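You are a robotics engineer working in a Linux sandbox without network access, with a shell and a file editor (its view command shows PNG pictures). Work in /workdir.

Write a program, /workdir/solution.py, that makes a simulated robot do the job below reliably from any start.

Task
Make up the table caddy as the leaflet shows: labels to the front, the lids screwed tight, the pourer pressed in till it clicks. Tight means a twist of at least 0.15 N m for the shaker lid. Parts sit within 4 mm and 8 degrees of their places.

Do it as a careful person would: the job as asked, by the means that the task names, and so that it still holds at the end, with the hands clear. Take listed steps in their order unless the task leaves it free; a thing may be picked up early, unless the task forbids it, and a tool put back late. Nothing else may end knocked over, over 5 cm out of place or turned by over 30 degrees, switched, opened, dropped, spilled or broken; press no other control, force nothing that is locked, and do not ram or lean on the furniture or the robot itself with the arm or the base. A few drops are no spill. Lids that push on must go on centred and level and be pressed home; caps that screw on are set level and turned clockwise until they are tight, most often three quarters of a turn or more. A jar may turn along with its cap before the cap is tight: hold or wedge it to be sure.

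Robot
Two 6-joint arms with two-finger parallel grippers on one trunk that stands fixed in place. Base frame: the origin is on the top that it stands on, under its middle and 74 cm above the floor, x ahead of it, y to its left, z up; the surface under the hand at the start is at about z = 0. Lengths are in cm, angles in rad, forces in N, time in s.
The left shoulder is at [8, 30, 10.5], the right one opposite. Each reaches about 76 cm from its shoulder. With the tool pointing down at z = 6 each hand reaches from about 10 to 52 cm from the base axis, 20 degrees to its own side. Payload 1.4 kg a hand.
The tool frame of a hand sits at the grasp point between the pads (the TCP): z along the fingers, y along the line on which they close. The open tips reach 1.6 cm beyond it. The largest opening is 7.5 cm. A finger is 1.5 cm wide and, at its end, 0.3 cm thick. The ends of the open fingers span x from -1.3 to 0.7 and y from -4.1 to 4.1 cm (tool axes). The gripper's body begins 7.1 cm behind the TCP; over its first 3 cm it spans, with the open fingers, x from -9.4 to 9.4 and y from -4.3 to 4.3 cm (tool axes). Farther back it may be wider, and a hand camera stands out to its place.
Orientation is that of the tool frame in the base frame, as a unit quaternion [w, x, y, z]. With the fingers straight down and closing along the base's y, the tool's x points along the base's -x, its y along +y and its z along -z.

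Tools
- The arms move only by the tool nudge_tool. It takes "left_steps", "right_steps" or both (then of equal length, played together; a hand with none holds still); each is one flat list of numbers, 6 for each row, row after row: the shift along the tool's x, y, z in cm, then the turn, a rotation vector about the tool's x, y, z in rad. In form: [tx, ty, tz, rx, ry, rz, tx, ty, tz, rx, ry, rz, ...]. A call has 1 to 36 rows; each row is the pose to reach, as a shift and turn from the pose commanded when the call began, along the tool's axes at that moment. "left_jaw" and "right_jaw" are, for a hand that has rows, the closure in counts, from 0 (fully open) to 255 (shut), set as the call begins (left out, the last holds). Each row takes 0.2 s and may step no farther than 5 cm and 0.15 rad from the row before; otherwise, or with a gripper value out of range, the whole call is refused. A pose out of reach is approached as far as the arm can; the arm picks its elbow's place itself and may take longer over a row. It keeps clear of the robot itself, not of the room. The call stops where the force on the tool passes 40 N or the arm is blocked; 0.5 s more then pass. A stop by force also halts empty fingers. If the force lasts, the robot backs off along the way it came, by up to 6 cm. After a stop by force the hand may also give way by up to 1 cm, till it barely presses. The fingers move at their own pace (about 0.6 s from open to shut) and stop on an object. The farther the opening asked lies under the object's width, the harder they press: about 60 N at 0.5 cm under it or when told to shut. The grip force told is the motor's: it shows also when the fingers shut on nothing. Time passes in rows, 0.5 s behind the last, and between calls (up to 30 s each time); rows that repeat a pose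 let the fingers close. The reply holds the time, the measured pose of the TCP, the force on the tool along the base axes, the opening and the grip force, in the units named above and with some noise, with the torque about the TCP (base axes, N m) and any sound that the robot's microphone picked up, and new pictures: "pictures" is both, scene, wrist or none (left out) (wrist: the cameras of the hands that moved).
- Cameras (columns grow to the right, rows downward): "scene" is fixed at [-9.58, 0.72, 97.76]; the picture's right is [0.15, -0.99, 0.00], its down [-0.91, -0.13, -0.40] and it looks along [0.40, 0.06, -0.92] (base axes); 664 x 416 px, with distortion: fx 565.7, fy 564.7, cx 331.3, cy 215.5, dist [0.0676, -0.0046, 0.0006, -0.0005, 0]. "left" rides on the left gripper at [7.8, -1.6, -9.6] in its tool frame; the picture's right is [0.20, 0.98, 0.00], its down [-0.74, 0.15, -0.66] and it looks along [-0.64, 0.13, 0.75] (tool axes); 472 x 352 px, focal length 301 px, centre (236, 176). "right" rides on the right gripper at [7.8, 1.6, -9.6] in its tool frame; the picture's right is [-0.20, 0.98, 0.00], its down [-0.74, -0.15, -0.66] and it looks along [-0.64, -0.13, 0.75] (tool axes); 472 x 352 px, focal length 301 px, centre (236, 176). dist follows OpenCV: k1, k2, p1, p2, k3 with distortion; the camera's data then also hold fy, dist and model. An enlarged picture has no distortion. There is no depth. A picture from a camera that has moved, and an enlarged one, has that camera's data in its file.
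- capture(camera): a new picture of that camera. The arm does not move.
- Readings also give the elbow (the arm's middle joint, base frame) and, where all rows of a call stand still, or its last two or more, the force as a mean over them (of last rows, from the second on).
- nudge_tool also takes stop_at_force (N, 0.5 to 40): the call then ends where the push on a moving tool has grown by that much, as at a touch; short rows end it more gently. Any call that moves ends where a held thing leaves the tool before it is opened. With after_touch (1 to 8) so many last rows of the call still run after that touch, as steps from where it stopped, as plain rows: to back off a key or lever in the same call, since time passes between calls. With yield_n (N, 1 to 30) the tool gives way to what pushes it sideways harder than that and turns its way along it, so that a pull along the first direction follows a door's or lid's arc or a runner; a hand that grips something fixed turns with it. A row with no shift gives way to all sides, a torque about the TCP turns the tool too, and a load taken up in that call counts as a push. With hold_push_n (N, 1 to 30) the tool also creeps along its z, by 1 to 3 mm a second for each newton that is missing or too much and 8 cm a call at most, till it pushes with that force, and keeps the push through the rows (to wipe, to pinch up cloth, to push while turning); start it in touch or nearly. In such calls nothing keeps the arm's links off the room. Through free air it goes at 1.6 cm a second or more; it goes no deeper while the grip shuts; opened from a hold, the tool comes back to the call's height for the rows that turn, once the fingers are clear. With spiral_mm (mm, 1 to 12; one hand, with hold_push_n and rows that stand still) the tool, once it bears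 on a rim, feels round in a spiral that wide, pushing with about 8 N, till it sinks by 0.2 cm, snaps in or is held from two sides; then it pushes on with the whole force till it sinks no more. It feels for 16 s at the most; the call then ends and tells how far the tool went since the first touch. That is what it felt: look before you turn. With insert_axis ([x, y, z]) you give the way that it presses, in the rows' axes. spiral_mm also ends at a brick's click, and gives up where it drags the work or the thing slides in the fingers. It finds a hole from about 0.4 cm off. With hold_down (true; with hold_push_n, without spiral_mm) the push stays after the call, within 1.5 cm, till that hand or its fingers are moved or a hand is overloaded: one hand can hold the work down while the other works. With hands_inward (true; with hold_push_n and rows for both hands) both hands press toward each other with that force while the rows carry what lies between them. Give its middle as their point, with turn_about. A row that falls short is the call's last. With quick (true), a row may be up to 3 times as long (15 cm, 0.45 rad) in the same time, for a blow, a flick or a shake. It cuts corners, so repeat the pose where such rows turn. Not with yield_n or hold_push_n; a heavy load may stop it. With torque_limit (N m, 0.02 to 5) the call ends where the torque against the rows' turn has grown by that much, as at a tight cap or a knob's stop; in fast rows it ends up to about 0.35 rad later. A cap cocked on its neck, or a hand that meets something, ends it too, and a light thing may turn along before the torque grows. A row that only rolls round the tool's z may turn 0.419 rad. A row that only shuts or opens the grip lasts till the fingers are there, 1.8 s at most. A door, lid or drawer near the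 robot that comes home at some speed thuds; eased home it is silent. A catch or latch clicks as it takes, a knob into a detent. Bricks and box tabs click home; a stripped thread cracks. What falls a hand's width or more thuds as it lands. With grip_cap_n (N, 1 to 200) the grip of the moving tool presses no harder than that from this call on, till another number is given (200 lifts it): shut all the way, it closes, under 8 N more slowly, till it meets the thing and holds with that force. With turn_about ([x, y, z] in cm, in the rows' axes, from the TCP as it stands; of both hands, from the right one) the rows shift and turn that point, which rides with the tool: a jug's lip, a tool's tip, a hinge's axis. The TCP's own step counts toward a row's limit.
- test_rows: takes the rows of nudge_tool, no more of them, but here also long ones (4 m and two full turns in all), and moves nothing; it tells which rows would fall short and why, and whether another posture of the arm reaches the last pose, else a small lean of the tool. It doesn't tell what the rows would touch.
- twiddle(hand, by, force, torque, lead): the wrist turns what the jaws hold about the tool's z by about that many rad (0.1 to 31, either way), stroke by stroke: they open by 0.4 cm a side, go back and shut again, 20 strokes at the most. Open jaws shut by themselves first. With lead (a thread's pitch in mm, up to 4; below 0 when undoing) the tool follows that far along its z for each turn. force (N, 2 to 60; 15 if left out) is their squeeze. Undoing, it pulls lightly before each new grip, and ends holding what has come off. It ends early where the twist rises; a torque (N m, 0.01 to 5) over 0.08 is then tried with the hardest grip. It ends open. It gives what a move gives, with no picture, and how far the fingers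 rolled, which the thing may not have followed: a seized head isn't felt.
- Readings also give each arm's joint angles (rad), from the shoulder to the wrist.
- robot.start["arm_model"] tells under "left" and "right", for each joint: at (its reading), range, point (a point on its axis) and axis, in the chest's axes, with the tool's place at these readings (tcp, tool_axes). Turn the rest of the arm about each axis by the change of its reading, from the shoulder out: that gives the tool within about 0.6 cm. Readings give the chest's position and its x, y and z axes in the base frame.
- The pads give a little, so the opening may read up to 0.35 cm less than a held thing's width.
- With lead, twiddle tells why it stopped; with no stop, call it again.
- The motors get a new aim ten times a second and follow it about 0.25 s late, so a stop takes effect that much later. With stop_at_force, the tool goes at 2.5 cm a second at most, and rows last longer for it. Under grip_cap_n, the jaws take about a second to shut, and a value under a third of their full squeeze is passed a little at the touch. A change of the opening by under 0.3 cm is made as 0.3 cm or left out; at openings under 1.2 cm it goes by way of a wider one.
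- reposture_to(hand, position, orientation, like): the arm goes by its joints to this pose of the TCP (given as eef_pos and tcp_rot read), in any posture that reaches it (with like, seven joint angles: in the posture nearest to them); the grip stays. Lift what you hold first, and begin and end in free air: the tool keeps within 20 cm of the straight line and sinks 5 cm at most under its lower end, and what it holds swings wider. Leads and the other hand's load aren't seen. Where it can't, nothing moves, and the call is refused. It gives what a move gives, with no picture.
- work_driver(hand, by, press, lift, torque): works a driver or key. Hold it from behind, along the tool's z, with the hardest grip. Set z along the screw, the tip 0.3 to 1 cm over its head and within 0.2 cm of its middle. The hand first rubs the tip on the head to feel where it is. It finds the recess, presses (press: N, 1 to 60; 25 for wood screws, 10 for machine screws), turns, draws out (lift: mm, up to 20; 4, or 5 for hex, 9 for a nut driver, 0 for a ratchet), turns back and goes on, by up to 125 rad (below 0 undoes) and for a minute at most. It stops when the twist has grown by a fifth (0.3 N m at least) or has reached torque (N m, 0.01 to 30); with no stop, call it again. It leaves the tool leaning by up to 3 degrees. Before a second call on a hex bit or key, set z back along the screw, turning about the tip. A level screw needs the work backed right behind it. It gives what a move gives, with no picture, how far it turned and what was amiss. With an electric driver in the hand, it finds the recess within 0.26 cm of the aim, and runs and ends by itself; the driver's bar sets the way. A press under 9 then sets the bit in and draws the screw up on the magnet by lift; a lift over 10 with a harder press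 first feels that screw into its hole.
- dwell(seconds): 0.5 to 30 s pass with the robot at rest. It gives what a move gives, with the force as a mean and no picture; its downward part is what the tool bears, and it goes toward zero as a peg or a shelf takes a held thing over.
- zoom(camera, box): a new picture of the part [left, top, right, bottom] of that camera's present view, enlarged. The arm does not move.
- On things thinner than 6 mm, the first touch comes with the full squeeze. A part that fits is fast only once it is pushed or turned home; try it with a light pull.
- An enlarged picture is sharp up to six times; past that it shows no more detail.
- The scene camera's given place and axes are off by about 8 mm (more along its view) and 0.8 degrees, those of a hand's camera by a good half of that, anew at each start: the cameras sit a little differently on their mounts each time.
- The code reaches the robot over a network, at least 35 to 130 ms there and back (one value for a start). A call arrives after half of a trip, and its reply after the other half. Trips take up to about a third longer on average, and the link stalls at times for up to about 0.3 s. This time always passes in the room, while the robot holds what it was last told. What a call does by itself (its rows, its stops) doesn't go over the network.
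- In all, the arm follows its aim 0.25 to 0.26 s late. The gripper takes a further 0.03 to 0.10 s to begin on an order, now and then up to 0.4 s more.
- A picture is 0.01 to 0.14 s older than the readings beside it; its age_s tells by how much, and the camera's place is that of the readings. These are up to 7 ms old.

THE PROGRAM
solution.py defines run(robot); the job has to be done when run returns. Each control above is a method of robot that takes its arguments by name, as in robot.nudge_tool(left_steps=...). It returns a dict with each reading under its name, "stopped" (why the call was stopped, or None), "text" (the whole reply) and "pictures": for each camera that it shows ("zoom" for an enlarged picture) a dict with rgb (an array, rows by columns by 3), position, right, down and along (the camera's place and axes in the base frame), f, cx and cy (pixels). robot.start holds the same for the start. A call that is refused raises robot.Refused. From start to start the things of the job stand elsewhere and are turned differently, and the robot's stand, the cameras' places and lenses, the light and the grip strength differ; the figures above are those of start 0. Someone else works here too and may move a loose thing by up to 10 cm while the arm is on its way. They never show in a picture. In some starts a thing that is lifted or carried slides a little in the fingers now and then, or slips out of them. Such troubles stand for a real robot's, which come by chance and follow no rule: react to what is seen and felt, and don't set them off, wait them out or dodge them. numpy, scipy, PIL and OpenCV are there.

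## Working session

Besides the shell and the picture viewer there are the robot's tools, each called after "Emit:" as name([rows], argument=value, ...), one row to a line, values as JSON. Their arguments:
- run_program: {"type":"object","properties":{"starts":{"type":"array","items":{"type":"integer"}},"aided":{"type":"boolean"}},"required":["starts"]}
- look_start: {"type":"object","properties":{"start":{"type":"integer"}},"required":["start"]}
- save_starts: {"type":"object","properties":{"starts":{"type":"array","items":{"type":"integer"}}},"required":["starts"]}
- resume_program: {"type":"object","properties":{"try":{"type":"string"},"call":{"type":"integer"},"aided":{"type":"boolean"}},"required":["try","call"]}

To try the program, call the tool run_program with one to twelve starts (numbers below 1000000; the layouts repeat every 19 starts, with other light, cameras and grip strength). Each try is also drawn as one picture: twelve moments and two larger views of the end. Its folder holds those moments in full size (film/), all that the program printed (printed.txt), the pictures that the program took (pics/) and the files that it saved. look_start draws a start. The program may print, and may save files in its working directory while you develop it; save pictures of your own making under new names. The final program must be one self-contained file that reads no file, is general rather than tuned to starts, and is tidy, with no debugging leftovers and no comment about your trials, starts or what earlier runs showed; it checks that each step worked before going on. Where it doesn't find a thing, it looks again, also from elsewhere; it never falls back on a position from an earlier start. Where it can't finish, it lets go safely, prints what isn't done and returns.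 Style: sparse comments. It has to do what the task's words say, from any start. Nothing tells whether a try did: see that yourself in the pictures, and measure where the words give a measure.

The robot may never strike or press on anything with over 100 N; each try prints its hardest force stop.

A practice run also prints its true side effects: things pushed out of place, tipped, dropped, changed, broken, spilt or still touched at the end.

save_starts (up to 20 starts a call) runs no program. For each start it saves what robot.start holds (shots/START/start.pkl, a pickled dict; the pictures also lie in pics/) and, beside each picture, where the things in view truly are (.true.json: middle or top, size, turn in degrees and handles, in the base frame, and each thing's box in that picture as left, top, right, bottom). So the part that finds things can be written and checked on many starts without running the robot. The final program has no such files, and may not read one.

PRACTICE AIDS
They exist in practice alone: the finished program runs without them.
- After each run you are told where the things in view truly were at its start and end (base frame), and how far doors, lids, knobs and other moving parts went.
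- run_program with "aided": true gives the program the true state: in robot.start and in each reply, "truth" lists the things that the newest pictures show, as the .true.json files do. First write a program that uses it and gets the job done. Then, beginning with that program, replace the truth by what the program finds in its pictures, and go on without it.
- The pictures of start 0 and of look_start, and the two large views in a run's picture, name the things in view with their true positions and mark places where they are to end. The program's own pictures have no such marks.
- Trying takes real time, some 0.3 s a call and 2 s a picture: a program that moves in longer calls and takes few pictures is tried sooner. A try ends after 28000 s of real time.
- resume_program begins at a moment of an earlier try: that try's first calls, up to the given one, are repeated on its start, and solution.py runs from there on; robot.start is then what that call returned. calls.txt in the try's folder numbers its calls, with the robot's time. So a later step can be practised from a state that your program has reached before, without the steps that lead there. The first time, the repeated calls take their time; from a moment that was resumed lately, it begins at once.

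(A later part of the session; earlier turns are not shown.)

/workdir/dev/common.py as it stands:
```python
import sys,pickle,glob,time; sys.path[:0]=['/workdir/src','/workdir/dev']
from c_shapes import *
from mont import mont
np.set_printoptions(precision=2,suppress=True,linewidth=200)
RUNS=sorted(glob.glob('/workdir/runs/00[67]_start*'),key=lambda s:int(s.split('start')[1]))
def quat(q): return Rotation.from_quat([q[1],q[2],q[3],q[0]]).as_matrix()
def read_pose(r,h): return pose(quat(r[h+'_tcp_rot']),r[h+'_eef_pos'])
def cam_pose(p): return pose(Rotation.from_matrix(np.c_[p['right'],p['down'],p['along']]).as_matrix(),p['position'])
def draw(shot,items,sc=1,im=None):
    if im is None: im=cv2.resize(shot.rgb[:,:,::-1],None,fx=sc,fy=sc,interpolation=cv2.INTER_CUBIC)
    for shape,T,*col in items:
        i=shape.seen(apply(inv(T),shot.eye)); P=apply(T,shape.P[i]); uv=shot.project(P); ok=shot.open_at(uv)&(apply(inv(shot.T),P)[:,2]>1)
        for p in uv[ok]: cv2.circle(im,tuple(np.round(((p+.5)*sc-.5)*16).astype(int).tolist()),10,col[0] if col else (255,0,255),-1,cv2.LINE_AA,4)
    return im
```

Emit:
run_program(starts=[87,16,71,116,112,93,94,95], aided=true)

```text
start 87: the program ran to its end; ended at 1799 s after 754 calls; force stops 0; side effects: none; picture: runs/052_start87/film.png
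truly, at the start (base frame, cm): cheese shaker middle [41.2, 22.3, 4.9], turned -177.0 degrees; chilli shaker middle [40.1, 36.4, 4.7], turned 141.0 degrees; oregano shaker middle [46.3, -23.0, 4.9], turned -22.0 degrees; oil cruet middle [36.1, -50.0, 2.4], turned -77.0 degrees; table number sign middle [35.7, -30.1, 8.4], turned -88.0 degrees; shaker lid middle [31.8, 21.5, 1.7], turned -123.0 degrees; shaker lid middle [30.7, 30.2, 1.7], turned -90.0 degrees; shaker lid middle [28.1, -25.9, 1.7], turned -88.0 degrees; oil pourer middle [28.9, -34.8, 4.1], turned -88.0 degrees; sign rest middle [35.7, -30.1, 2.6], turned -88.0 degrees; white parts board middle [36.7, 26.0, 0.4], turned -90.0 degrees; grey parts board middle [36.2, -30.0, 1.1], turned -88.0 degrees; napkin middle [36.1, -57.5, 1.4], its own corners [[40.2, -60.4, 0.1], [35.0, -66.6, 1.7], [25.7, -54.1, 0.1], [46.0, -44.4, 0.1]], 35% lying open; table caddy middle [37.7, -2.0, 2.5], turned -90.0 degrees; caddy leaflet middle [62.2, -4.9, 13.3], turned -90.0 degrees
truly, at the end (base frame, cm): chilli shaker middle [36.2, 1.9, 5.1], turned -91.0 degrees; oregano shaker middle [36.4, -6.0, 5.1], turned -91.0 degrees; oil cruet middle [36.2, -13.7, 7.3], turned -90.0 degrees; table number sign middle [41.5, -1.9, 8.1], turned -90.0 degrees; shaker lid middle [36.2, 1.9, 8.9], turned -41.0 degrees; shaker lid middle [36.4, -6.0, 8.9], turned 2.0 degrees; oil pourer middle [36.2, -13.7, 15.4], turned 45.0 degrees; napkin middle [36.1, -57.5, 1.5], its own corners [[40.2, -60.4, 0.1], [35.0, -66.6, 1.7], [25.7, -54.1, 0.1], [45.9, -44.4, 0.1]], 35% lying open; sign rest middle [35.7, -30.1, 2.6], turned -88.0 degrees; grey parts board middle [36.2, -30.0, 1.1], turned -88.0 degrees; white parts board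 middle [36.7, 26.0, 0.4], turned -90.0 degrees
the caddy is made up
calls 755 cpu 315 MB 348

start 16: the program ran to its end; ended at 1506 s after 633 calls; force stops 0; side effects: none; picture: runs/052_start16/film.png
truly, at the start (base frame, cm): cheese shaker middle [43.0, 44.2, 4.9], turned -60.0 degrees; chilli shaker middle [37.4, 34.5, 4.9], turned -173.0 degrees; oregano shaker middle [37.7, -8.1, 4.9], turned 91.0 degrees; oil cruet middle [45.3, -13.1, 7.1], turned -177.0 degrees; table number sign middle [36.0, -15.0, 8.4], turned -91.0 degrees; shaker lid middle [30.7, 36.8, 1.7], turned -90.0 degrees; shaker lid middle [30.7, 45.2, 1.7], turned -90.0 degrees; shaker lid middle [28.6, -10.3, 1.7], turned -91.0 degrees; oil pourer middle [28.9, -19.3, 4.1], turned -91.0 degrees; white parts board middle [36.7, 41.0, 0.4], turned -90.0 degrees; napkin middle [36.2, -42.1, 1.6], its own corners [[40.2, -45.3, 0.1], [35.0, -51.2, 1.6], [25.8, -39.1, 0.1], [46.0, -29.5, 0.1]], 34% lying open; sign rest middle [36.0, -15.0, 2.6], turned -91.0 degrees; grey parts board middle [36.5, -15.0, 1.1], turned -91.0 degrees; table caddy middle [37.7, 13.0, 2.5], turned -90.0 degrees; caddy leaflet middle [63.2, 13.0, 13.3], turned -90.0 degrees
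truly, at the end (base frame, cm): cheese shaker middle [36.3, 24.7, 5.1], turned -90.0 degrees; chilli shaker middle [36.4, 16.8, 5.1], turned -91.0 degrees; oregano shaker middle [36.2, 9.0, 5.1], turned -90.0 degrees; oil cruet middle [36.4, 1.4, 7.3], turned -90.0 degrees; table number sign middle [41.2, 13.0, 8.1], turned -90.0 degrees; shaker lid middle [36.3, 24.7, 8.9], turned 13.0 degrees; shaker lid middle [36.2, 9.0, 8.9], turned -13.0 degrees; shaker lid middle [36.4, 16.8, 8.9], turned -49.0 degrees; oil pourer middle [36.4, 1.4, 15.4], turned -47.0 degrees; napkin middle [36.2, -42.1, 1.6], its own corners [[40.2, -45.3, 0.1], [35.0, -51.2, 1.6], [25.8, -39.1, 0.1], [46.0, -29.5, 0.1]], 34% lying open; white parts board middle [36.7, 41.0, 0.4], turned -90.0 degrees
the caddy is made up
calls 634 cpu 222 MB 277

start 71: the program ran to its end; ended at 1543 s after 685 calls; force stops 0; side effects: none; picture: runs/052_start71/film.png
truly, at the start (base frame, cm): cheese shaker middle [48.2, 44.3, 4.9], turned 115.0 degrees; chilli shaker middle [40.1, 50.7, 4.9], turned 140.0 degrees; oregano shaker middle [43.1, -2.3, 4.9], turned -54.0 degrees; oil cruet middle [40.7, -17.8, 7.1], turned -68.0 degrees; table number sign middle [36.2, -10.0, 8.4], turned -90.0 degrees; shaker lid middle [30.7, 41.8, 1.7], turned -90.0 degrees; shaker lid middle [30.7, 50.2, 1.7], turned -90.0 degrees; shaker lid middle [28.7, -5.5, 1.7], turned -90.0 degrees; oil pourer middle [29.2, -14.5, 4.1], turned -90.0 degrees; napkin middle [36.2, -37.1, 1.6], its own corners [[40.2, -40.3, 0.1], [35.0, -46.2, 1.6], [25.8, -34.1, 0.1], [46.0, -24.5, 0.1]], 34% lying open; sign rest middle [36.2, -10.0, 2.6], turned -90.0 degrees; grey parts board middle [36.7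, -10.0, 1.1], turned -90.0 degrees; white parts board middle [36.7, 46.0, 0.4], turned -90.0 degrees; table caddy middle [37.7, 18.0, 2.5], turned -90.0 degrees
truly, at the end (base frame, cm): cheese shaker middle [36.3, 29.6, 5.1], turned -90.0 degrees; chilli shaker middle [36.3, 21.7, 5.1], turned -90.0 degrees; oregano shaker middle [36.2, 14.2, 5.1], turned -90.0 degrees; oil cruet middle [36.4, 6.3, 7.3], turned -90.0 degrees; table number sign middle [41.5, 17.9, 8.1], turned -90.0 degrees; shaker lid middle [36.3, 29.6, 8.9], turned 8.0 degrees; shaker lid middle [36.2, 14.2, 8.9], turned -48.0 degrees; shaker lid middle [36.3, 21.7, 8.9], turned 176.0 degrees; oil pourer middle [36.4, 6.3, 15.4], turned -60.0 degrees; napkin middle [36.2, -37.1, 1.6], its own corners [[40.2, -40.3, 0.1], [35.0, -46.2, 1.6], [25.8, -34.1, 0.1], [46.0, -24.5, 0.1]], 34% lying open; white parts board middle [36.7, 46.0, 0.4], turned -90.0 degrees
the caddy is made up
calls 686 cpu 237 MB 289

start 116: the program ran to its end; ended at 1395 s after 598 calls; force stops 0; side effects: none; picture: runs/052_start116/film.png
truly, at the start (base frame, cm): cheese shaker middle [37.6, 54.3, 4.9], turned -8.0 degrees; chilli shaker middle [46.7, 45.5, 4.9], turned -147.0 degrees; oil cruet middle [43.3, -16.9, 7.1], turned 156.0 degrees; table number sign middle [33.7, -10.0, 8.4], turned -88.0 degrees; shaker lid middle [31.8, 38.8, 1.7], turned -123.0 degrees; shaker lid middle [30.7, 50.2, 1.7], turned -90.0 degrees; shaker lid middle [26.1, -5.8, 1.7], turned -88.0 degrees; oil pourer middle [26.9, -14.8, 4.1], turned -88.0 degrees; napkin middle [36.2, -37.1, 1.6], its own corners [[40.2, -40.3, 0.1], [35.0, -46.2, 1.6], [25.8, -34.1, 0.1], [46.0, -24.5, 0.1]],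 34% lying open; sign rest middle [33.7, -10.0, 2.6], turned -88.0 degrees; grey parts board middle [34.2, -10.0, 1.1], turned -88.0 degrees; white parts board middle [36.7, 46.0, 0.4], turned -90.0 degrees; breadbox lid middle [20.7, -32.0, -20.4], turned -90.0 degrees; breadbox middle [20.7, 38.0, -20.0], turned -90.0 degrees
truly, at the end (base frame, cm): cheese shaker middle [36.2, 29.6, 5.1], turned -90.0 degrees; chilli shaker middle [36.4, 21.8, 5.1], turned -91.0 degrees; oregano shaker middle [36.2, 14.2, 5.1], turned -92.0 degrees; oil cruet middle [36.4, 6.2, 7.3], turned -90.0 degrees; table number sign middle [41.5, 17.9, 8.1], turned -90.0 degrees; shaker lid middle [36.2, 29.6, 8.9], turned -12.0 degrees; shaker lid middle [36.4, 21.8, 8.9], turned 19.0 degrees; shaker lid middle [36.2, 14.2, 8.9], turned -51.0 degrees; oil pourer middle [36.4, 6.2, 15.4], turned -29.0 degrees; napkin middle [36.2, -37.1, 1.6], its own corners [[40.2, -40.3, 0.1], [35.0, -46.2, 1.6], [25.8, -34.1, 0.1], [46.0, -24.5, 0.1]], 34% lying open; white parts board middle [36.7, 46.0, 0.4], turned -90.0 degrees; table caddy middle [37.7, 18.0, 2.5], turned -90.0 degrees
the caddy is made up
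calls 599 cpu 178 MB 293

start 112: the program ran to its end; ended at 1456 s after 652 calls; force stops 0; side effects: none; picture: runs/052_start112/film.png
truly, at the start (base frame, cm): cheese shaker middle [46.9, 26.9, 4.9], turned 90.0 degrees; chilli shaker middle [41.3, 34.8, 4.9], turned -70.0 degrees; oregano shaker middle [46.2, -26.8, 4.9], turned 15.0 degrees; oil cruet middle [42.5, -37.7, 7.1], turned 98.0 degrees; table number sign middle [36.2, -30.0, 8.4], turned -90.0 degrees; shaker lid middle [28.6, 20.9, 1.7], turned -168.0 degrees; shaker lid middle [30.0, 30.3, 1.7], turned -89.0 degrees; shaker lid middle [28.7, -25.5, 1.7], turned -90.0 degrees; oil pourer middle [29.2, -31.6, 2.0], turned -123.0 degrees; sign rest middle [36.2, -30.0, 2.6], turned -90.0 degrees; grey parts board middle [36.7, -30.0, 1.1], turned -90.0 degrees; white parts board middle [36.1, 26.2, 0.4], turned -89.0 degrees; napkin middle [36.2, -57.1, 1.6], its own corners [[40.2, -60.3, 0.1], [35.0, -66.2, 1.6], [25.8, -54.1, 0.1], [46.0, -44.5, 0.1]], 34% lying open; table caddy middle [37.7, -2.0, 2.5], turned -90.0 degrees; caddy leaflet middle [62.4, 0.1, 13.3], turned -88.0 degrees
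truly, at the end (base frame, cm): cheese shaker middle [36.2, 9.8, 5.1], turned -91.0 degrees; chilli shaker middle [36.4, 1.8, 5.1], turned -90.0 degrees; oregano shaker middle [36.3, -6.0, 5.1], turned -91.0 degrees; oil cruet middle [36.4, -13.6, 7.3], turned -90.0 degrees; table number sign middle [41.4, -2.0, 8.1], turned -90.0 degrees; shaker lid middle [36.2, 9.8, 8.9], turned -76.0 degrees; shaker lid middle [36.3, -6.0, 8.9], turned -59.0 degrees; shaker lid middle [36.4, 1.8, 8.9], turned -15.0 degrees; oil pourer middle [36.4, -13.6, 15.4], turned 123.0 degrees; napkin middle [36.2, -57.1, 1.6], its own corners [[40.2, -60.3, 0.1], [35.0, -66.2, 1.6], [25.8, -54.1, 0.1], [46.0, -44.5, 0.1]], 34% lying open; sign rest middle [36.1, -30.0, 2.6], turned -90.0 degrees; grey parts board middle [36.7, -30.0, 1.1], turned -90.0 degrees; white parts board middle [36.1, 26.2, 0.4], turned -89.0 degrees
the caddy is made up
calls 653 cpu 201 MB 316

start 93: the program ran to its end; ended at 2088 s after 845 calls; force stops 0; side effects: none; picture: runs/052_start93/film.png
truly, at the start (base frame, cm): cheese shaker middle [46.9, 26.9, 4.9], turned 90.0 degrees; chilli shaker middle [41.3, 34.8, 4.9], turned -70.0 degrees; oregano shaker middle [46.2, -26.8, 4.9], turned 15.0 degrees; oil cruet middle [42.5, -37.7, 7.1], turned 98.0 degrees; table number sign middle [36.2, -30.0, 8.4], turned -90.0 degrees; shaker lid middle [28.6, 20.9, 1.7], turned -168.0 degrees; shaker lid middle [30.0, 30.3, 1.7], turned -89.0 degrees; shaker lid middle [28.7, -25.5, 1.7], turned -90.0 degrees; oil pourer middle [29.2, -31.6, 2.0], turned -123.0 degrees; sign rest middle [36.2, -30.0, 2.6], turned -90.0 degrees; grey parts board middle [36.7, -30.0, 1.1], turned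 -90.0 degrees; white parts board middle [36.1, 26.2, 0.4], turned -89.0 degrees; napkin middle [36.2, -57.1, 1.6], its own corners [[40.2, -60.3, 0.1], [35.0, -66.2, 1.6], [25.8, -54.1, 0.1], [46.0, -44.5, 0.1]], 34% lying open; table caddy middle [37.7, -2.0, 2.5], turned -90.0 degrees; caddy leaflet middle [62.4, 0.1, 13.3], turned -88.0 degrees
truly, at the end (base frame, cm): cheese shaker middle [36.2, 9.8, 5.1], turned -91.0 degrees; chilli shaker middle [36.3, 1.8, 5.1], turned -93.0 degrees; oregano shaker middle [36.2, -6.0, 5.1], turned -91.0 degrees; oil cruet middle [36.4, -13.6, 7.3], turned -90.0 degrees; table number sign middle [41.4, -2.0, 8.1], turned -87.0 degrees; shaker lid middle [36.2, 9.8, 8.9], turned -46.0 degrees; shaker lid middle [36.2, -6.0, 8.9], turned -42.0 degrees; shaker lid middle [36.3, 1.8, 8.9], turned -17.0 degrees; oil pourer middle [36.4, -13.6, 15.4], turned 159.0 degrees; napkin middle [36.2, -57.1, 1.6], its own corners [[40.2, -60.3, 0.1], [35.0, -66.2, 1.6], [25.8, -54.1, 0.1], [46.0, -44.5, 0.1]], 34% lying open; sign rest middle [36.1, -30.0, 2.6], turned -90.0 degrees; grey parts board middle [36.7, -30.0, 1.1], turned -90.0 degrees; white parts board middle [36.1, 26.2, 0.4], turned -89.0 degrees
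setback: the pourer is not to be found
the caddy is made up
calls 846 cpu 423 MB 356

start 94: the program ran to its end; ended at 1824 s after 770 calls; force stops 0; side effects: none; picture: runs/052_start94/film.png
truly, at the start (base frame, cm): cheese shaker middle [48.5, 27.8, 4.9], turned -111.0 degrees; chilli shaker middle [40.8, 46.5, 4.7], turned -42.0 degrees; oregano shaker middle [42.2, -13.5, 4.9], turned 33.0 degrees; oil cruet middle [57.1, -23.2, 3.0], turned 89.0 degrees; table number sign middle [34.6, -20.2, 8.4], turned -88.0 degrees; shaker lid middle [30.2, 31.4, 1.7], turned -88.0 degrees; shaker lid middle [31.5, 43.5, 1.7], turned -147.0 degrees; shaker lid middle [27.0, -16.0, 1.7], turned -88.0 degrees; oil pourer middle [26.5, -23.1, 2.0], turned -80.0 degrees; sign rest middle [34.6, -20.2, 2.6], turned -88.0 degrees; grey parts board middle [35.1, -20.2, 1.1], turned -88.0 degrees; white parts board middle [36.0, 35.9, 0.4], turned -88.0 degrees; napkin middle [36.2, -47.1, 1.6], its own corners [[40.2, -50.3, 0.1], [35.0, -56.2, 1.6], [25.8, -44.1, 0.1], [46.0, -34.5, 0.1]], 34% lying open; table caddy middle [37.7, 8.0, 2.5], turned -90.0 degrees; caddy leaflet middle [63.2, 8.0, 13.3], turned -90.0 degrees
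truly, at the end (base frame, cm): cheese shaker middle [36.4, 19.6, 5.1], turned -90.0 degrees; chilli shaker middle [36.2, 12.0, 5.1], turned -90.0 degrees; oregano shaker middle [36.3, 4.2, 5.1], turned -91.0 degrees; oil cruet middle [36.3, -3.7, 7.3], turned -90.0 degrees; table number sign middle [41.4, 7.9, 8.1], turned -90.0 degrees; shaker lid middle [36.4, 19.6, 8.9], turned 19.0 degrees; shaker lid middle [36.3, 4.2, 8.9], turned -154.0 degrees; shaker lid middle [36.2, 12.0, 8.9], turned 76.0 degrees; oil pourer middle [36.3, -3.7, 15.4], turned -154.0 degrees; napkin middle [36.2, -47.1, 1.6], its own corners [[40.2, -50.3, 0.1], [35.0, -56.2, 1.6], [25.8, -44.1, 0.1], [46.0, -34.5, 0.1]], 34% lying open; white parts board middle [36.0, 35.9, 0.4], turned -88.0 degrees; sign rest middle [34.6, -20.2, 2.6], turned -88.0 degrees; grey parts board middle [35.1, -20.2, 1.1], turned -88.0 degrees
setback: the cheese is no longer where it was
the caddy is made up
calls 771 cpu 306 MB 416

start 95: the program ran to its end; ended at 1447 s after 586 calls; force stops 0; side effects: none; picture: runs/052_start95/film.png
truly, at the start (base frame, cm): cheese shaker middle [36.9, 29.6, 4.9], turned 37.0 degrees; chilli shaker middle [18.9, 28.4, 4.9], turned -161.0 degrees; oregano shaker middle [36.6, -16.8, 4.9], turned 167.0 degrees; oil cruet middle [44.6, -26.4, 7.1], turned 28.0 degrees; table number sign middle [31.5, -25.0, 8.4], turned -90.0 degrees; shaker lid middle [24.0, 21.4, 1.6], turned 1.0 degrees; shaker lid middle [25.7, 35.2, 1.7], turned -90.0 degrees; shaker lid middle [23.7, -20.5, 1.7], turned -90.0 degrees; oil pourer middle [24.2, -29.5, 4.1], turned -90.0 degrees; white parts board middle [31.7, 31.0, 0.4], turned -90.0 degrees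; sign rest middle [31.2, -25.0, 2.6], turned -90.0 degrees; grey parts board middle [31.7, -25.0, 1.1], turned -90.0 degrees; caddy leaflet middle [57.2, 15.5, 13.3], turned -91.0 degrees; napkin middle [31.2, -52.1, 1.6], its own corners [[35.2, -55.3, 0.1], [30.0, -61.2, 1.6], [20.8, -49.1, 0.1], [41.0, -39.5, 0.1]], 34% lying open; table caddy middle [32.7, 3.0, 2.5], turned -90.0 degrees
truly, at the end (base frame, cm): cheese shaker middle [31.2, 14.8, 5.1], turned -90.0 degrees; chilli shaker middle [31.2, 6.8, 5.1], turned -91.0 degrees; oregano shaker middle [31.2, -0.8, 5.1], turned -89.0 degrees; oil cruet middle [31.2, -8.7, 7.3], turned -90.0 degrees; table number sign middle [36.5, 3.0, 8.1], turned -90.0 degrees; shaker lid middle [31.2, 14.8, 8.9], turned 8.0 degrees; shaker lid middle [31.2, -0.8, 8.9], turned -20.0 degrees; shaker lid middle [31.2, 6.8, 8.9], turned 48.0 degrees; oil pourer middle [31.2, -8.7, 15.4], turned -120.0 degrees; napkin middle [31.2, -52.1, 1.6], its own corners [[35.2, -55.3, 0.1], [30.0, -61.2, 1.6], [20.8, -49.1, 0.1], [41.0, -39.5, 0.1]], 34% lying open; white parts board middle [31.7, 31.0, 0.4], turned -90.0 degrees; sign rest middle [31.1, -25.0, 2.6], turned -90.0 degrees; grey parts board middle [31.7, -25.0, 1.1], turned -90.0 degrees
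the caddy is made up
calls 587 cpu 192 MB 284
```

```bash
cd /workdir; ls runs/052_start93 | head -30; grep -n -i "pourer\|setback" runs/052_start93/lines.txt | head -60
```

```text
calls.txt
film
film.png
lines.txt
log.pkl
pics
printed.txt
shots.pkl
snap_1.pkl
snap_2.pkl
snap_3.pkl
snap_4.pkl
snap_5.pkl
snap_6.pkl
snap_7.pkl
snap_8.pkl
snap_9.pkl
snap_trouble141.pkl
snap_wake.pkl
solution.py
17:76    seek pourer 0.76 0.62 576 0.61 [ 32. -33.   2.] 0.48 0.32 478 0.71 [ 42. -31.   1.] 0.44 0.27 532 0.71 [ 44. -31.   2.]
18:79    measure pourer 1 0.70 0.59 135 0.65 #8 pourer d[-0.12  0.34  0.03] t90/90 y0
19:81    measure pourer 2 0.75 0.59 245 0.79 #9 pourer d[-0.08  0.12  0.04] t90/90 y0
20:93    seek pourer 0.45 0.33 373 0.52 [ 49. -23.   1.] 0.43 0.37 616 0.27 [ 30. -21.   1.] 0.43 0.27 405 0.66 [ 43. -28.   3.]
21:105    seek pourer 0.52 0.40 496 0.53 [ 32. -30.   2.] 0.51 0.36 529 0.63 [ 42. -33.   1.] 0.48 0.29 434 0.81 [ 44. -31.   2.]
22:107    measure pourer 1 0.56 0.46 108 0.64 #10 BAD pourer d[-0.1   1.74  1.57] t138/90 y0
23:109    measure pourer 1 0.37 0.29 79 0.49 #11 BAD pourer d[13.89  1.63  1.36] t137/90 y0
24:121    seek pourer 0.52 0.41 555 0.49 [ 31. -30.   3.] 0.51 0.56 51 0.79 [ 10. -11.   6.] 0.41 0.37 298 0.69 [ 41. -28.   6.]
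25:123    measure pourer 1 0.67 0.59 121 0.58 #12 BAD pourer d[-0.59  0.    0.03] t90/90 y0
26:125    measure pourer 2 0.75 0.60 256 0.73 #13 BAD pourer d[-0.29  0.3   0.04] t90/90 y0
27:128    measure pourer 1 0.12 0.14 128 0.00 #14 BAD pourer d[-22.94  22.51   4.79] t71/90 y0
44:212    seek pourer 0.78 0.62 630 0.68 [ 32. -33.   2.]
263:673    measure pourer 1 0.76 0.65 135 0.72 #86 BAD pourer d[-0.09  0.45  0.03] t90/90 y0
264:675    measure pourer 2 0.78 0.64 260 0.73 #87 pourer d[-0.12  0.31  0.03] t90/90 y0
265:675  leg pourer d[-0.12  0.31  0.03] t90/90 y0 right tilt 60 w0.7 cost 25.0 [22.4   0.95  1.23]
266:678    pregrasp 0.77 0.67 111 [ 0.12  0.   -0.23] #88 pourer d[-0.01  0.3  -0.18] t90/90 y0
268:685    hold 0.40 0.04 15 [-0.08  0.06 -0.03 -0.14 -0.77 -0.22] #89 pourer d[-0.06  0.28 -0.19] t90/90 y0
269:687    hold 0.38 0.06 15 [-0.07  0.07 -0.03 -0.16 -0.77 -0.26] #90 pourer d[ 0.21  0.13 -0.03] t90/89 y0
275:697    measure pourer 1 0.71 0.65 139 0.48 #91 pourer d[0.16 0.18 0.03] t90/90 y0
276:700    measure pourer 2 0.74 0.66 252 0.45 #92 pourer d[0.06 0.12 0.03] t90/90 y0
277:700  leg pourer d[0.06 0.12 0.03] t90/90 y0 left tilt -90 w2.5 cost 8.4 final
278:703    pregrasp 0.73 0.40 123 [-0.05 -0.04 -0.08] #93 pourer d[ 0.03  0.08 -0.06] t90/90 y0
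280:712    hold 0.71 0.39 81 [ 0.05  0.01 -0.11 -0.    0.33 -0.24] #94 pourer d[ 0.14  0.19 -0.03] t91/91 y0
281:714    hold 0.67 0.20 81 [ 0.02 -0.01 -0.04  0.    0.16  0.37] #95 BAD pourer d[ 0.27  0.17 -0.34] t1/1 y0
284:719    hold 0.68 0.22 81 [ 0.    0.   -0.01 -0.    0.01  0.08] #97 BAD pourer d[ 0.28  0.21 -0.39] t0/1 y0
295:738    gauge 0.70 #99 pourer d[ 0.29  0.12 -0.11] t1/0 y0
296:740    gauge 0.72 #100 pourer d[ 0.32  0.12 -0.16] t1/0 y0
297:743    pregrasp 0.66 0.27 137 [ 0.02  0.01 -0.11] #101 BAD pourer d[ 0.37  0.17 -0.27] t1/0 y0
308:761    gauge 0.68 #102 pourer d[ 0.27  0.17 -0.09] t1/0 y0
309:763    gauge 0.71 #103 pourer d[ 0.3   0.2  -0.13] t1/0 y0
310:763  plugged pourer d[ 0.3   0.2  -0.13] t1/0 y0 oil d[-0.05  0.27  0.  ] t0/0 y0 faced [ 0.04 -0.01 10.91]
```

View /workdir/runs/052_start87/film.png

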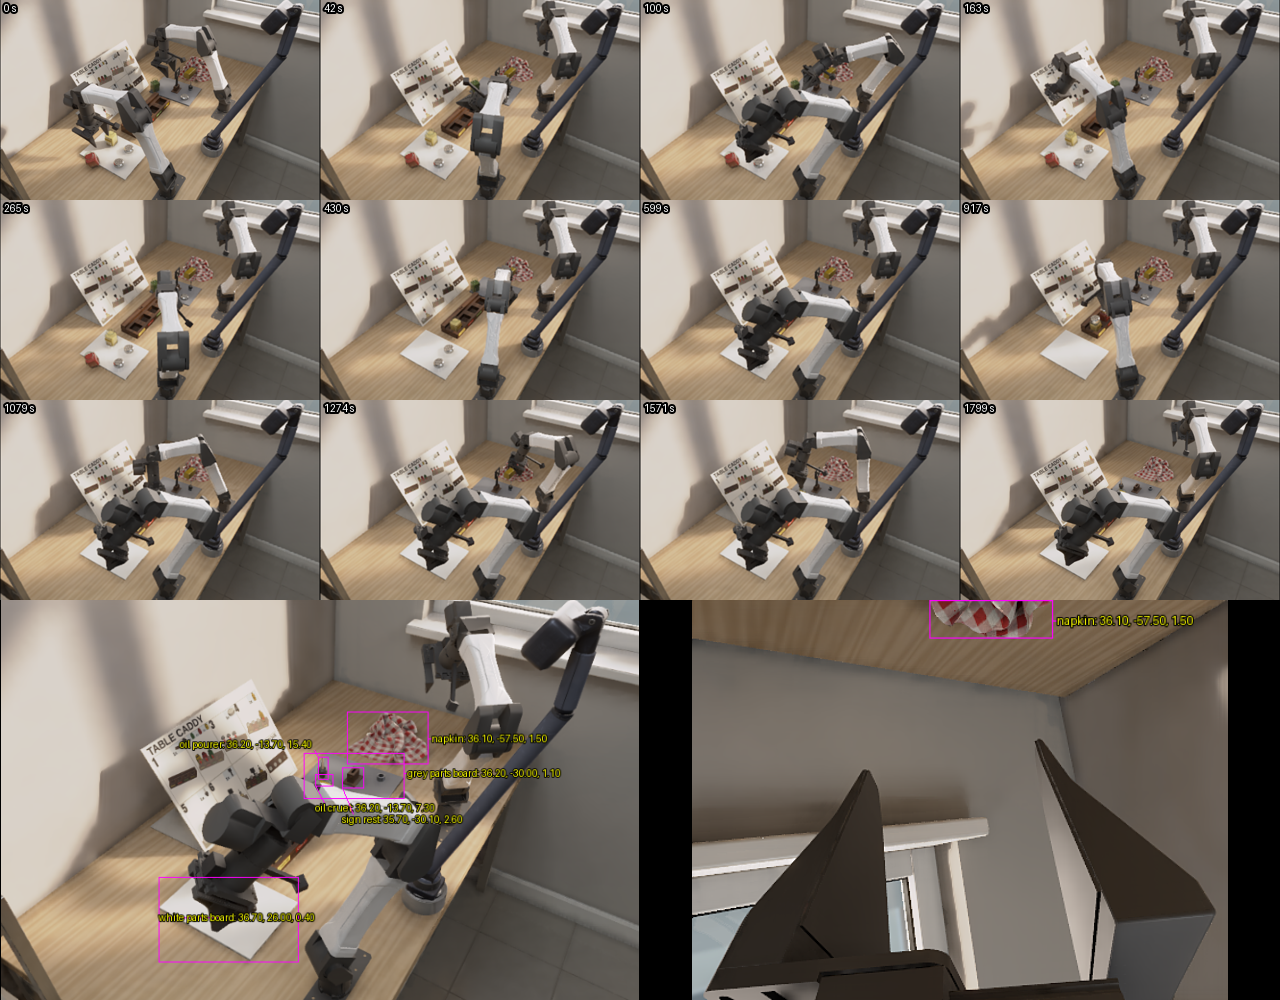

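```bash
cd /workdir && sed -n 1,46p runs/052_start93/lines.txt | cut -c1-200; ls runs/052_start87/pics | tail -8; cat dev/ov.py | head -30
```

```text
59    seek oil 0.68 0.54 685 0.60 [ 43. -37.   1.] 0.67 0.54 688 0.57 [ 43. -37.   1.] 0.62 0.46 658 0.66 [ 44. -38.   1.]
61    measure oil 1 0.80 0.65 168 0.80 #0 oil d[-0.24  0.18  0.  ] t0/0 y1
63    measure oil 2 0.73 0.59 336 0.67 #1 oil d[-0.12  0.24  0.  ] t0/0 y1
63    seek oregano 0.73 0.55 631 0.76 [ 46. -26.   1.] 0.71 0.52 716 0.80 [ 46. -26.   1.] 0.55 0.37 656 0.74 [ 48. -28.   1.]
65    measure oregano 1 0.78 0.61 145 0.94 #2 oregano d[-0.03  0.17  0.  ] t0/0 y-0
67    measure oregano 2 0.55 0.45 287 0.49 #3 oregano d[-0.04  0.16  0.  ] t0/0 y-0
69    measure oregano 3 0.63 0.48 433 0.64 #4 oregano d[-0.07  0.22  0.  ] t0/0 y0
71    measure oregano 4 0.67 0.51 518 0.70 #5 oregano d[-0.    0.11  0.  ] t0/0 y-0
71    seek chilli 0.77 0.59 494 0.78 [41. 35.  1.]
71    seek cheese 0.77 0.57 571 0.88 [47. 27.  1.] 0.76 0.56 549 0.86 [47. 27.  1.] 0.54 0.35 540 0.77 [47. 27.  2.]
74    measure cheese 1 0.75 0.62 157 0.75 #6 cheese d[0.08 0.11 0.  ] t0/0 y1
76    measure cheese 2 0.76 0.58 306 0.85 #7 cheese d[0.08 0.07 0.  ] t0/0 y0
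76    seek lid 0.89 0.72 320 0.81 [30. 30.  1.]
76    seek lid 0.79 0.69 360 0.50 [29. 21.  1.] 0.39 0.40 354 0.05 [ 30. -32.   2.]
76    seek lid 0.76 0.70 364 0.34 [ 29. -25.   1.] 0.39 0.40 354 0.05 [ 30. -32.   2.]
76    seek sign 0.81 0.69 363 0.60 [ 36. -30.   1.] 0.52 0.39 261 0.61 [ 47. -22.   2.] 0.36 0.29 367 0.33 [ 43. -32.   1.]
76    seek pourer 0.76 0.62 576 0.61 [ 32. -33.   2.] 0.48 0.32 478 0.71 [ 42. -31.   1.] 0.44 0.27 532 0.71 [ 44. -31.   2.]
79    measure pourer 1 0.70 0.59 135 0.65 #8 pourer d[-0.12  0.34  0.03] t90/90 y0
81    measure pourer 2 0.75 0.59 245 0.79 #9 pourer d[-0.08  0.12  0.04] t90/90 y0
93    seek pourer 0.45 0.33 373 0.52 [ 49. -23.   1.] 0.43 0.37 616 0.27 [ 30. -21.   1.] 0.43 0.27 405 0.66 [ 43. -28.   3.]
105    seek pourer 0.52 0.40 496 0.53 [ 32. -30.   2.] 0.51 0.36 529 0.63 [ 42. -33.   1.] 0.48 0.29 434 0.81 [ 44. -31.   2.]
107    measure pourer 1 0.56 0.46 108 0.64 #10 BAD pourer d[-0.1   1.74  1.57] t138/90 y0
109    measure pourer 1 0.37 0.29 79 0.49 #11 BAD pourer d[13.89  1.63  1.36] t137/90 y0
121    seek pourer 0.52 0.41 555 0.49 [ 31. -30.   3.] 0.51 0.56 51 0.79 [ 10. -11.   6.] 0.41 0.37 298 0.69 [ 41. -28.   6.]
123    measure pourer 1 0.67 0.59 121 0.58 #12 BAD pourer d[-0.59  0.    0.03] t90/90 y0
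125    measure pourer 2 0.75 0.60 256 0.73 #13 BAD pourer d[-0.29  0.3   0.04] t90/90 y0
128    measure pourer 1 0.12 0.14 128 0.00 #14 BAD pourer d[-22.94  22.51   4.79] t71/90 y0
140   seek:1586 < take_stock:1563 < wake:1486 < persist:2347
snap trouble141 call 140 MB 353
199    seek oil 0.71 0.57 679 0.60 [ 43. -38.   1.] 0.71 0.57 720 0.61 [ 43. -37.   1.] 0.70 0.57 618 0.61 [ 43. -37.   1.]
201    measure oil 1 0.61 0.53 168 0.52 #15 oil d[0.08 0.32 0.  ] t0/0 y1
203    measure oil 2 0.70 0.55 332 0.67 #16 oil d[-0.09  0.1   0.  ] t0/0 y1
203    seek oregano 0.70 0.51 673 0.80 [ 46. -27.   0.] 0.67 0.49 630 0.76 [ 46. -26.   1.] 0.49 0.36 566 0.57 [ 49. -32.   2.]
205    measure oregano 1 0.68 0.52 146 0.83 #17 oregano d[0.03 0.15 0.  ] t0/0 y-0
207    measure oregano 2 0.76 0.56 292 0.89 #18 oregano d[0.01 0.16 0.  ] t0/0 y-0
207    seek chilli 0.82 0.62 414 0.87 [41. 35.  1.]
207    seek cheese 0.80 0.58 733 0.92 [47. 27.  1.] 0.79 0.58 623 0.91 [47. 27.  1.] 0.54 0.35 591 0.80 [52. 25.  2.]
210    measure cheese 1 0.76 0.63 157 0.75 #19 cheese d[-0.01  0.02  0.  ] t0/0 y1
212    measure cheese 2 0.77 0.59 304 0.85 #20 cheese d[0.02 0.01 0.  ] t0/0 y0
212    seek lid 0.88 0.73 266 0.77 [30. 30.  1.]
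212    seek lid 0.79 0.70 360 0.50 [29. 21.  1.] 0.43 0.43 364 0.07 [ 30. -33.   1.]
212    seek lid 0.83 0.73 347 0.50 [ 29. -25.   1.] 0.43 0.43 364 0.07 [ 30. -33.   1.]
212    seek sign 0.77 0.65 358 0.56 [ 36. -30.   1.] 0.52 0.41 295 0.50 [ 46. -21.   1.] 0.38 0.32 208 0.35 [ 43. -32.   1.]
212    seek pourer 0.78 0.62 630 0.68 [ 32. -33.   2.]
snap wake call 230 MB 353
232    measure cheese 1 0.79 0.62 156 0.89 #21 cheese d[-0.01  0.08  0.  ] t0/0 y0
798_zoom.json
798_zoom.png
803_zoom.json
803_zoom.png
809_zoom.json
809_zoom.png
812_zoom.json
812_zoom.png
# ov.py RUN scale cols idx.. : overlays of said shots
from common import *
from h_bench import *
KINDS=dict(PARTS,caddy=CADDY,leaflet=LEAFLET,board=BOARD,cup=CUP,rest=REST)
S=pickle.load(open(f'runs/{sys.argv[1]}/shots.pkl','rb')); ims=[]
for k in sys.argv[4:]:
    n,tag,d,fits,_=S[int(k.rstrip('r'))]; s=Shot(d,d['T']); s.covered=d['covered']
    im=draw(s,[] if k.endswith('r') else [(KINDS[n].shape,T) for n,T in fits],float(sys.argv[2])); cv2.putText(im,k+' '+tag[:20],(5,20),0,.6,(255,0,0),2); ims.append(im)
cv2.imwrite('v/a.png',mont(ims,int(sys.argv[3]),1))
```

```bash
cd /workdir && cat src/h_bench.py
```

```text
from g_sight import *  # BUILD
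from scipy.spatial.distance import cdist


# ---------------------------------------------------------------- getting to know the table

PARTS = [("oil", CRUET), ("oregano", SHAKER), ("chilli", SHAKER), ("cheese", SHAKER), ("lid", LID), ("lid", LID),
         ("lid", LID), ("sign", SIGN), ("pourer", POURER)]


class Bench:
    """The two arms and what they have found out."""

    def __init__(self, robot):
        self.robot, self.room = robot, Room()
        self.arms = [Arm(robot, side, self.room) for side in SIDES]
        self.arms[0].other, self.arms[1].other = self.arms[::-1]
        self.caddy = self.calibration = None
        self.shots, self.awake = [], False

    def use(self, arm):
        if not arm.other.held:
            arm.other.park()
        return arm

    def wake(self, _attempt):
        """Calibrates the arms and finds all things, keeping high over the table till then."""
        self.room.things, self.shots = [], []
        self.room.unknown = [slab((14, -75, 0), (70, 75, 16)),
                             slab((0, -75, 0), (20, 75, 32), T=shift((43, 0, 0)) @ spin(1, np.pi / 6))]
        for arm in self.arms:
            arm.errors, arm.margin = ERROR_MEAN.copy(), 2.5
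            arm.rise()
            arm.jaws(0)
        for arm in self.arms:
            arm.park()
        self.search_caddy()
        for arm in self.arms:
            self.study_caddy(self.use(arm), 5)
            arm.tint = usual_tone([shot for shot in self.shots if shot.arm is arm])
            self.survey(arm, 6)
        self.take_stock()
        self.room.unknown = []
        for arm in self.arms[::-1]:
            self.study_caddy(self.use(arm), 4)
            arm.margin = 1.3
        self.shots, self.awake = [], True

    def search_caddy(self):
        for y, arm in itertools.product((0, 12, -12), self.arms):
            points = grid((27, 43), y + np.arange(-24, 25, 6), (3,))
            eyes, seen = self.use(arm).sights(points)
            arm.take_stance(3 * seen.mean(1) + unit(eyes - points.mean(0))[:, 2])
            fit = find_caddy(arm.look())
            if fit.support > 0.68 and fit.amount > 200:
                self.caddy = self.room.add(Thing("caddy", CADDY, fit.T))
                self.calibration = Calibration(self.arms, self.caddy)
                self.calibration.add(self.sight_caddy(arm)[0], fit)
                self.calibration.update()
                x, y = self.caddy.T[:2, 3]
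                return self.room.fence(x + 36, y + 63, y - 76)
        raise Trouble("the caddy is not to be seen")

    def sight_caddy(self, arm):
        shot = screen_off(arm.look(), [thing for thing in self.room.things if thing is not self.caddy])
        self.shots.append(shot)
        return shot, lock_on_caddy(shot, self.caddy.T, 0.16 if self.calibration.good(arm) < 3 else 0.04)

    def study_caddy(self, arm, count):
        """Looks at the caddy from postures unlike those so far."""
        points = apply(self.caddy.T, grid((-5, 5), (-14, -5, 5, 14), (3,)))
        tried, goal = [q for q, *_ in self.calibration.sightings[arm]], self.calibration.good(arm) + count
        for _ in range(2 * count):
            eyes, seen = arm.sights(points)
            far = norm(eyes - points.mean(0), axis=1)
            unlike = (arm.postures[:, None] - (tried or [arm.q])) * (1.5, 1, 1, 1.5, 1.5, 0.6)
            novelty = norm(unlike, axis=2).min(1)
            i = arm.take_stance(novelty - 0.03 * far - 10 * np.maximum(0.75 - seen.mean(1), 0) - (far > 42)
                                - ((eyes[:, 2] - 3) / far < 0.5))
            tried.append(arm.postures[i])
            if self.calibration.add(*self.sight_caddy(arm)):
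                self.calibration.update()
            if self.calibration.good(arm) >= goal:
                return
        raise Trouble(f"the {arm.side} arm could not be calibrated")

    # ------------------------------------------------------------ the parts

    def survey(self, arm, count, area=None):
        """Looks over an arm's side of the table, or an area (x0, y0, x1, y1), from where it has been seen least."""
        near, far = sorted(self.caddy.T[1, 3] + arm.sign * np.array([6, 53]))
        x0, y0, x1, y1 = (16, near, 61, far) if area is None else area
        points = grid(np.linspace(x0, x1, 9), np.linspace(y0, y1, 9), (2, 11))
        self.use(arm).jaws(0)
        for _ in range(count):
            eyes, seen = arm.sights(points)
            cover = sum((shot.open_at(shot.project(points)) & (norm(points - shot.eye, axis=1) < 50)
                         for shot in self.shots), np.zeros(len(points)))
            worth = (seen * ramp(cdist(eyes, points), 70, 35)) @ 0.45 ** cover / (0.45 ** cover).sum()
            novelty = np.min([norm(eyes - shot.eye, axis=1) for shot in self.shots[-4:]] or [eyes[:, 0]], 0)
            arm.take_stance(4 * worth + 0.03 * np.minimum(novelty, 15))
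            self.shots.append(arm.look())

    def take_stock(self):
        for shot in self.shots:
            shot.T = shot.arm.tool(shot.q, shot.way) @ shot.arm.mount()
        x, y = self.caddy.T[:2, 3]
        places = grid(np.arange(x + 16, x + 36), np.arange(y - 30, y + 30), np.arange(-2, 3) * 0.05)
        self.room.add(Thing("leaflet", LEAFLET, find_large(LEAFLET, self.shots, places, 4)[0].T))
        boards = []
        for sign in (1, -1):
            places = grid(np.arange(x - 7, x + 7, 0.7), y + sign * np.arange(21, 36, 0.7), np.arange(-4, 5) * 0.05)
            boards.append(self.room.add(Thing("board", BOARD, find_large(BOARD, self.shots, places, 3)[0].T)))
        top = grid((-9, 0, 9), (-5, 5), [1])
        grey = min(boards, key=lambda board: votes("bright", self.shots, apply(board.T, top), 2).mean())
        self.room.add(Thing("cup", CUP, grey.T @ shift(CUP_ON_BOARD)))
        for name, kind in PARTS:
            thing = Thing(name, kind, np.eye(4))
            self.seek(thing, (11, y - 52, x + 24, y + 52))
            self.room.add(thing)
            for shot in self.shots:
                shot.cues.clear()
            if kind is SIGN and thing.T[2, 2] > 0.9:
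                thing.faced = True
                self.room.add(Thing("rest", REST, thing.T @ shift((0, 0, -0.5))))

    def seek(self, thing, area):
        """Finds a thing in the latest pictures, and takes more where they don't show it."""
        last_seen, ruled_out = thing.T, []
        for _ in range(4):
            shots = [screen_off(shot, self.room.things) for shot in self.shots]
            fits = search(thing, shots, area, self.room, ruled_out)
            say("   seek", thing.name, *("%.2f %.2f %.0f %.2f %s" % (merit(fit), fit.support, fit.amount, fit.colour, fit.T[:3, 3].round()) for fit in fits[:3]))  # DEBUG
            for fit in [fit for fit in fits if merit(fit) > 0.5][:3]:
                thing.T, thing.faced = fit.T, False
                if sure(fit) or self.measure(thing):
                    return
                ruled_out.append(apply(fit.T, thing.kind.heart))
            thing.T, thing.fallen, area = last_seen, True, self.room.area
            for arm in self.arms:
                self.survey(arm, 2)
        raise Trouble(f"the {thing.name} is not to be found")

    def come_near(self, thing, earlier, unread):
        """Gives a free arm, brought to see a thing from a new side, best toward the unread faces' normals."""
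        points, merits = thing.bounds, {}
        for arm in [arm for arm in self.arms if not arm.held]:
            eyes, seen = arm.sights(np.r_[points, (points + thing.middle) / 2])
            far, way = norm(eyes - thing.middle, axis=1), unit(eyes - thing.middle)
            novelty = np.min([norm(way - unit(shot.eye - thing.middle), axis=1) for shot in earlier] or [far], 0)
            merits[arm] = (4 * seen.mean(1) - 0.04 * np.abs(far - 20) + 1.5 * np.minimum(novelty, 0.9)
                           - 2 * np.abs(way[:, 2] - 0.7) + sum(ramp(way @ n, 0.33, 0.5) for n in unread))
        arm = max(merits, key=lambda arm: np.sort(merits[arm])[-20] + 0.02 * arm.sign * thing.middle[1])
        others = screen_off(arm.lens, self.room.things)

        def in_sight(i):
            others.T = arm.cameras[1][i]
            return 4 * others.clear((points + thing.middle) / 2 + 0.3 * UP, thing).mean()

        self.use(arm).take_stance(merits[arm], in_sight)
        return arm

    def close_up(self, thing, earlier, unread=(), also=None):
        points = thing.bounds
        more = also.corners if also else 2 * thing.heart - points if abs(thing.T[2, 2]) < 0.3 else points
        return screen_off(self.come_near(thing, earlier, unread).look(np.r_[points, more]), self.room.things)

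    def measure(self, thing, label=False):
        """Looks at a thing from two sides or more, if need be till its label's side is known; tells if it is there."""
        shots, unread = [], ()
        for _ in range(6):
            shots.append(self.close_up(thing, shots, unread))
            fit = make_out(thing, shots, self.room)
            say("   measure", thing.name, len(shots), "%.2f %.2f %.0f %.2f" % (merit(fit), fit.support, fit.amount, fit.colour), shot=shots[-1], fits=[(thing, fit.T)])  # DEBUG
            if not plausible(thing, fit, len(shots)) or self.room.taken(thing, fit.T):
                return False
            thing.move_to(fit.T)
            if label and not thing.faced:
                unread = self.read_label(thing, fit, shots)
            if len(shots) > 1 and merit(fit) > LIKELY + 0.05 and (thing.faced or not len(unread)):
                break
        return True

    def inspect(self, thing):
        for _ in range(3):
            if self.measure(thing, thing.name in PRINT):
                return
            self.relocate(thing)
        raise Trouble(f"the {thing.name} cannot be made out")

    def read_label(self, thing, fit, shots):
        """Turns a jar's frame to its label, if that can be told; gives the sides that may still be looked at."""
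        marks = read_sides(thing, [thing.alike(T) for T in fit.views], shots)
        say("   marks", marks)  # DEBUG
        blank = marks < 0.58
        if np.nan_to_num(marks).max() > 0.68 or (blank.sum() == 3 and len(shots) > 2):
            thing.T, thing.faced = thing.T @ spin(2, np.pi / 2 * np.nan_to_num(marks, nan=0.6).argmax()), True
        normals = -(thing.T[:3, :3] @ rot(2, np.arange(4) * np.pi / 2))[:, :, 0]
        return normals[(~blank | blank.all()) & (normals[:, 2] > -0.5)]

    def relocate(self, thing):
        """Looks round for a thing that is not where it was, keeping above wherever it may be."""
        self.shots, (x, y, _) = [], thing.middle
        for arm in self.arms:
            arm.rise()
        self.room.unknown = [slab((x - 14, y - 14, 0), (x + 14, y + 14, thing.kind.height + CADDY_TOP))]
        area = np.clip((x - 15, y - 15, x + 15, y + 15), self.room.area[:2] * 2, self.room.area[2:] * 2)
        try:
            self.survey(self.arms[int(y < 0)], 4, area)
            self.seek(thing, area)
        finally:
            self.room.unknown = []

    def check_caddy(self):
        """Looks where the caddy stands now. If two looks agree that it has moved, what is in it goes along."""
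        points, moves = apply(self.caddy.T, grid((-5, 5), (-16, -6, 6, 16), (3,))), []
        for arm in self.arms[::-1 if points[:, 1].mean() < 0 else 1] * 3:
            self.use(arm).jaws(0)
            eyes, seen = arm.sights(points)
            way = unit(eyes - points.mean(0))
            strange = np.min([norm(arm.postures - q, axis=1) for q, *_ in self.calibration.sightings[arm]], 0)
            arm.take_stance(3 * seen.mean(1) + way[:, 2] - 0.5 * way[:, 0] - 5 * strange + arm.random.random(len(eyes)))
            shot = screen_off(arm.look(), [thing for thing in self.room.things if thing is not self.caddy])
            fit = lock_on_caddy(shot, self.caddy.T, 0.04)
            fit = fit if fit.support > 0.7 else find_caddy(shot)
            say("  caddy at %.2f %.0f" % (fit.support, fit.amount), fit.T[:3, 3] - self.caddy.T[:3, 3], shot=shot, fits=[(self.caddy, fit.T)])  # DEBUG
            if fit.support < 0.62 or fit.amount < 120:
                continue
            move = pose(rot(2, np.arctan2(fit.T[1, 0], fit.T[0, 0])), fit.T[:3, 3] * (1, 1, 0)) @ inv(self.caddy.T)
            if norm(apply(move, points) - points, axis=1).max() < 0.4:
                return
            for earlier in moves:
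                if norm(apply(move, points) - apply(earlier, points), axis=1).max() < 0.7:
                    for thing in [thing for thing in self.room.things if self.in_caddy(thing)]:
                        thing.T = between(earlier, move, [0.5])[0] @ thing.T
                    return
            moves.append(move)
        raise Trouble("the caddy is not to be seen")

    def in_caddy(self, thing):
        return (np.abs(apply(inv(self.caddy.T), thing.middle)[:2]) < CADDY.solids[0].half[:2]).all()
```

```bash
cd /workdir && grep -n -A12 "^def plausible\|^def sure\|^def merit" src/g_sight.py | head -80; grep -n "LIKELY" src/*.py; grep -n -A10 "def taken" src/d_room.py; python dev/ov.py 052_start93 1 3 8 9 12 13 86 87
```

```text
116:def merit(fit):
117-    return fit.score / (fit.amount + 15) + 0.25 * fit.colour - 0.12 * fit.afloat
118-
119-
120:def sure(fit):
121-    return merit(fit) > 0.76 and fit.support > 0.58 and fit.amount > 200
122-
123-
124:def plausible(thing, fit, looks):
125-    """Whether so many close looks bear a fit out: glass by its contents' colour, other things by their edges."""
126-    if thing.name in PRINT:
127-        return fit.colour > min(0.12 * looks, 0.3) and merit(fit) > min(0.36 + 0.08 * looks, LIKELY)
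128-    return fit.support > min(0.44 + 0.08 * looks, 0.62)
129-
130-
131-def track(thing, T, shot, prior):
132-    """The best fit near T to one close picture. It is tried from several sides, as glass shows each edge twice."""
133-    outline, scale = thing.kind.shape, shot.scale(apply(T, thing.kind.middle))
134-    draws = np.random.default_rng(0).normal(size=(1500, 6)) * np.linspace(0, 1.3, 1500)[:, None] ** 0.5
135-    poses = T @ twist(draws @ np.linalg.inv(np.linalg.cholesky(prior)))
136-    marks = shot.project(apply(poses, outline.P[::len(outline.P) // 4])).reshape(len(poses), -1)
src/g_sight.py:6:LIKELY = 0.6
src/g_sight.py:127:        return fit.colour > min(0.12 * looks, 0.3) and merit(fit) > min(0.36 + 0.08 * looks, LIKELY)
src/h_bench.py:180:            if len(shots) > 1 and merit(fit) > LIKELY + 0.05 and (thing.faced or not len(unread)):
src/k_job.py:62:            if len(shots) > 1 and merit(fit) > LIKELY:
110:    def taken(self, thing, T):
111-        """Whether a thing at T would lie where one of its like is known to be."""
112-        others = [other for other in self.things if other is not thing and other.kind is thing.kind]
113-        return any(norm(other.middle - apply(T, thing.kind.middle)) < 1.5 for other in others)
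114-
115-
116-def clearance(P, radii, solids, most=4.0):
117-    """For each set of spheres P (sets, spheres, 3), the gap to the table and the solids, up to most."""
118-    gap = np.minimum((P[..., 2] - radii).min(1), most)
119-    lo, hi = (P - radii[:, None]).min(1), (P + radii[:, None]).max(1)
120-    for s in solids:
```

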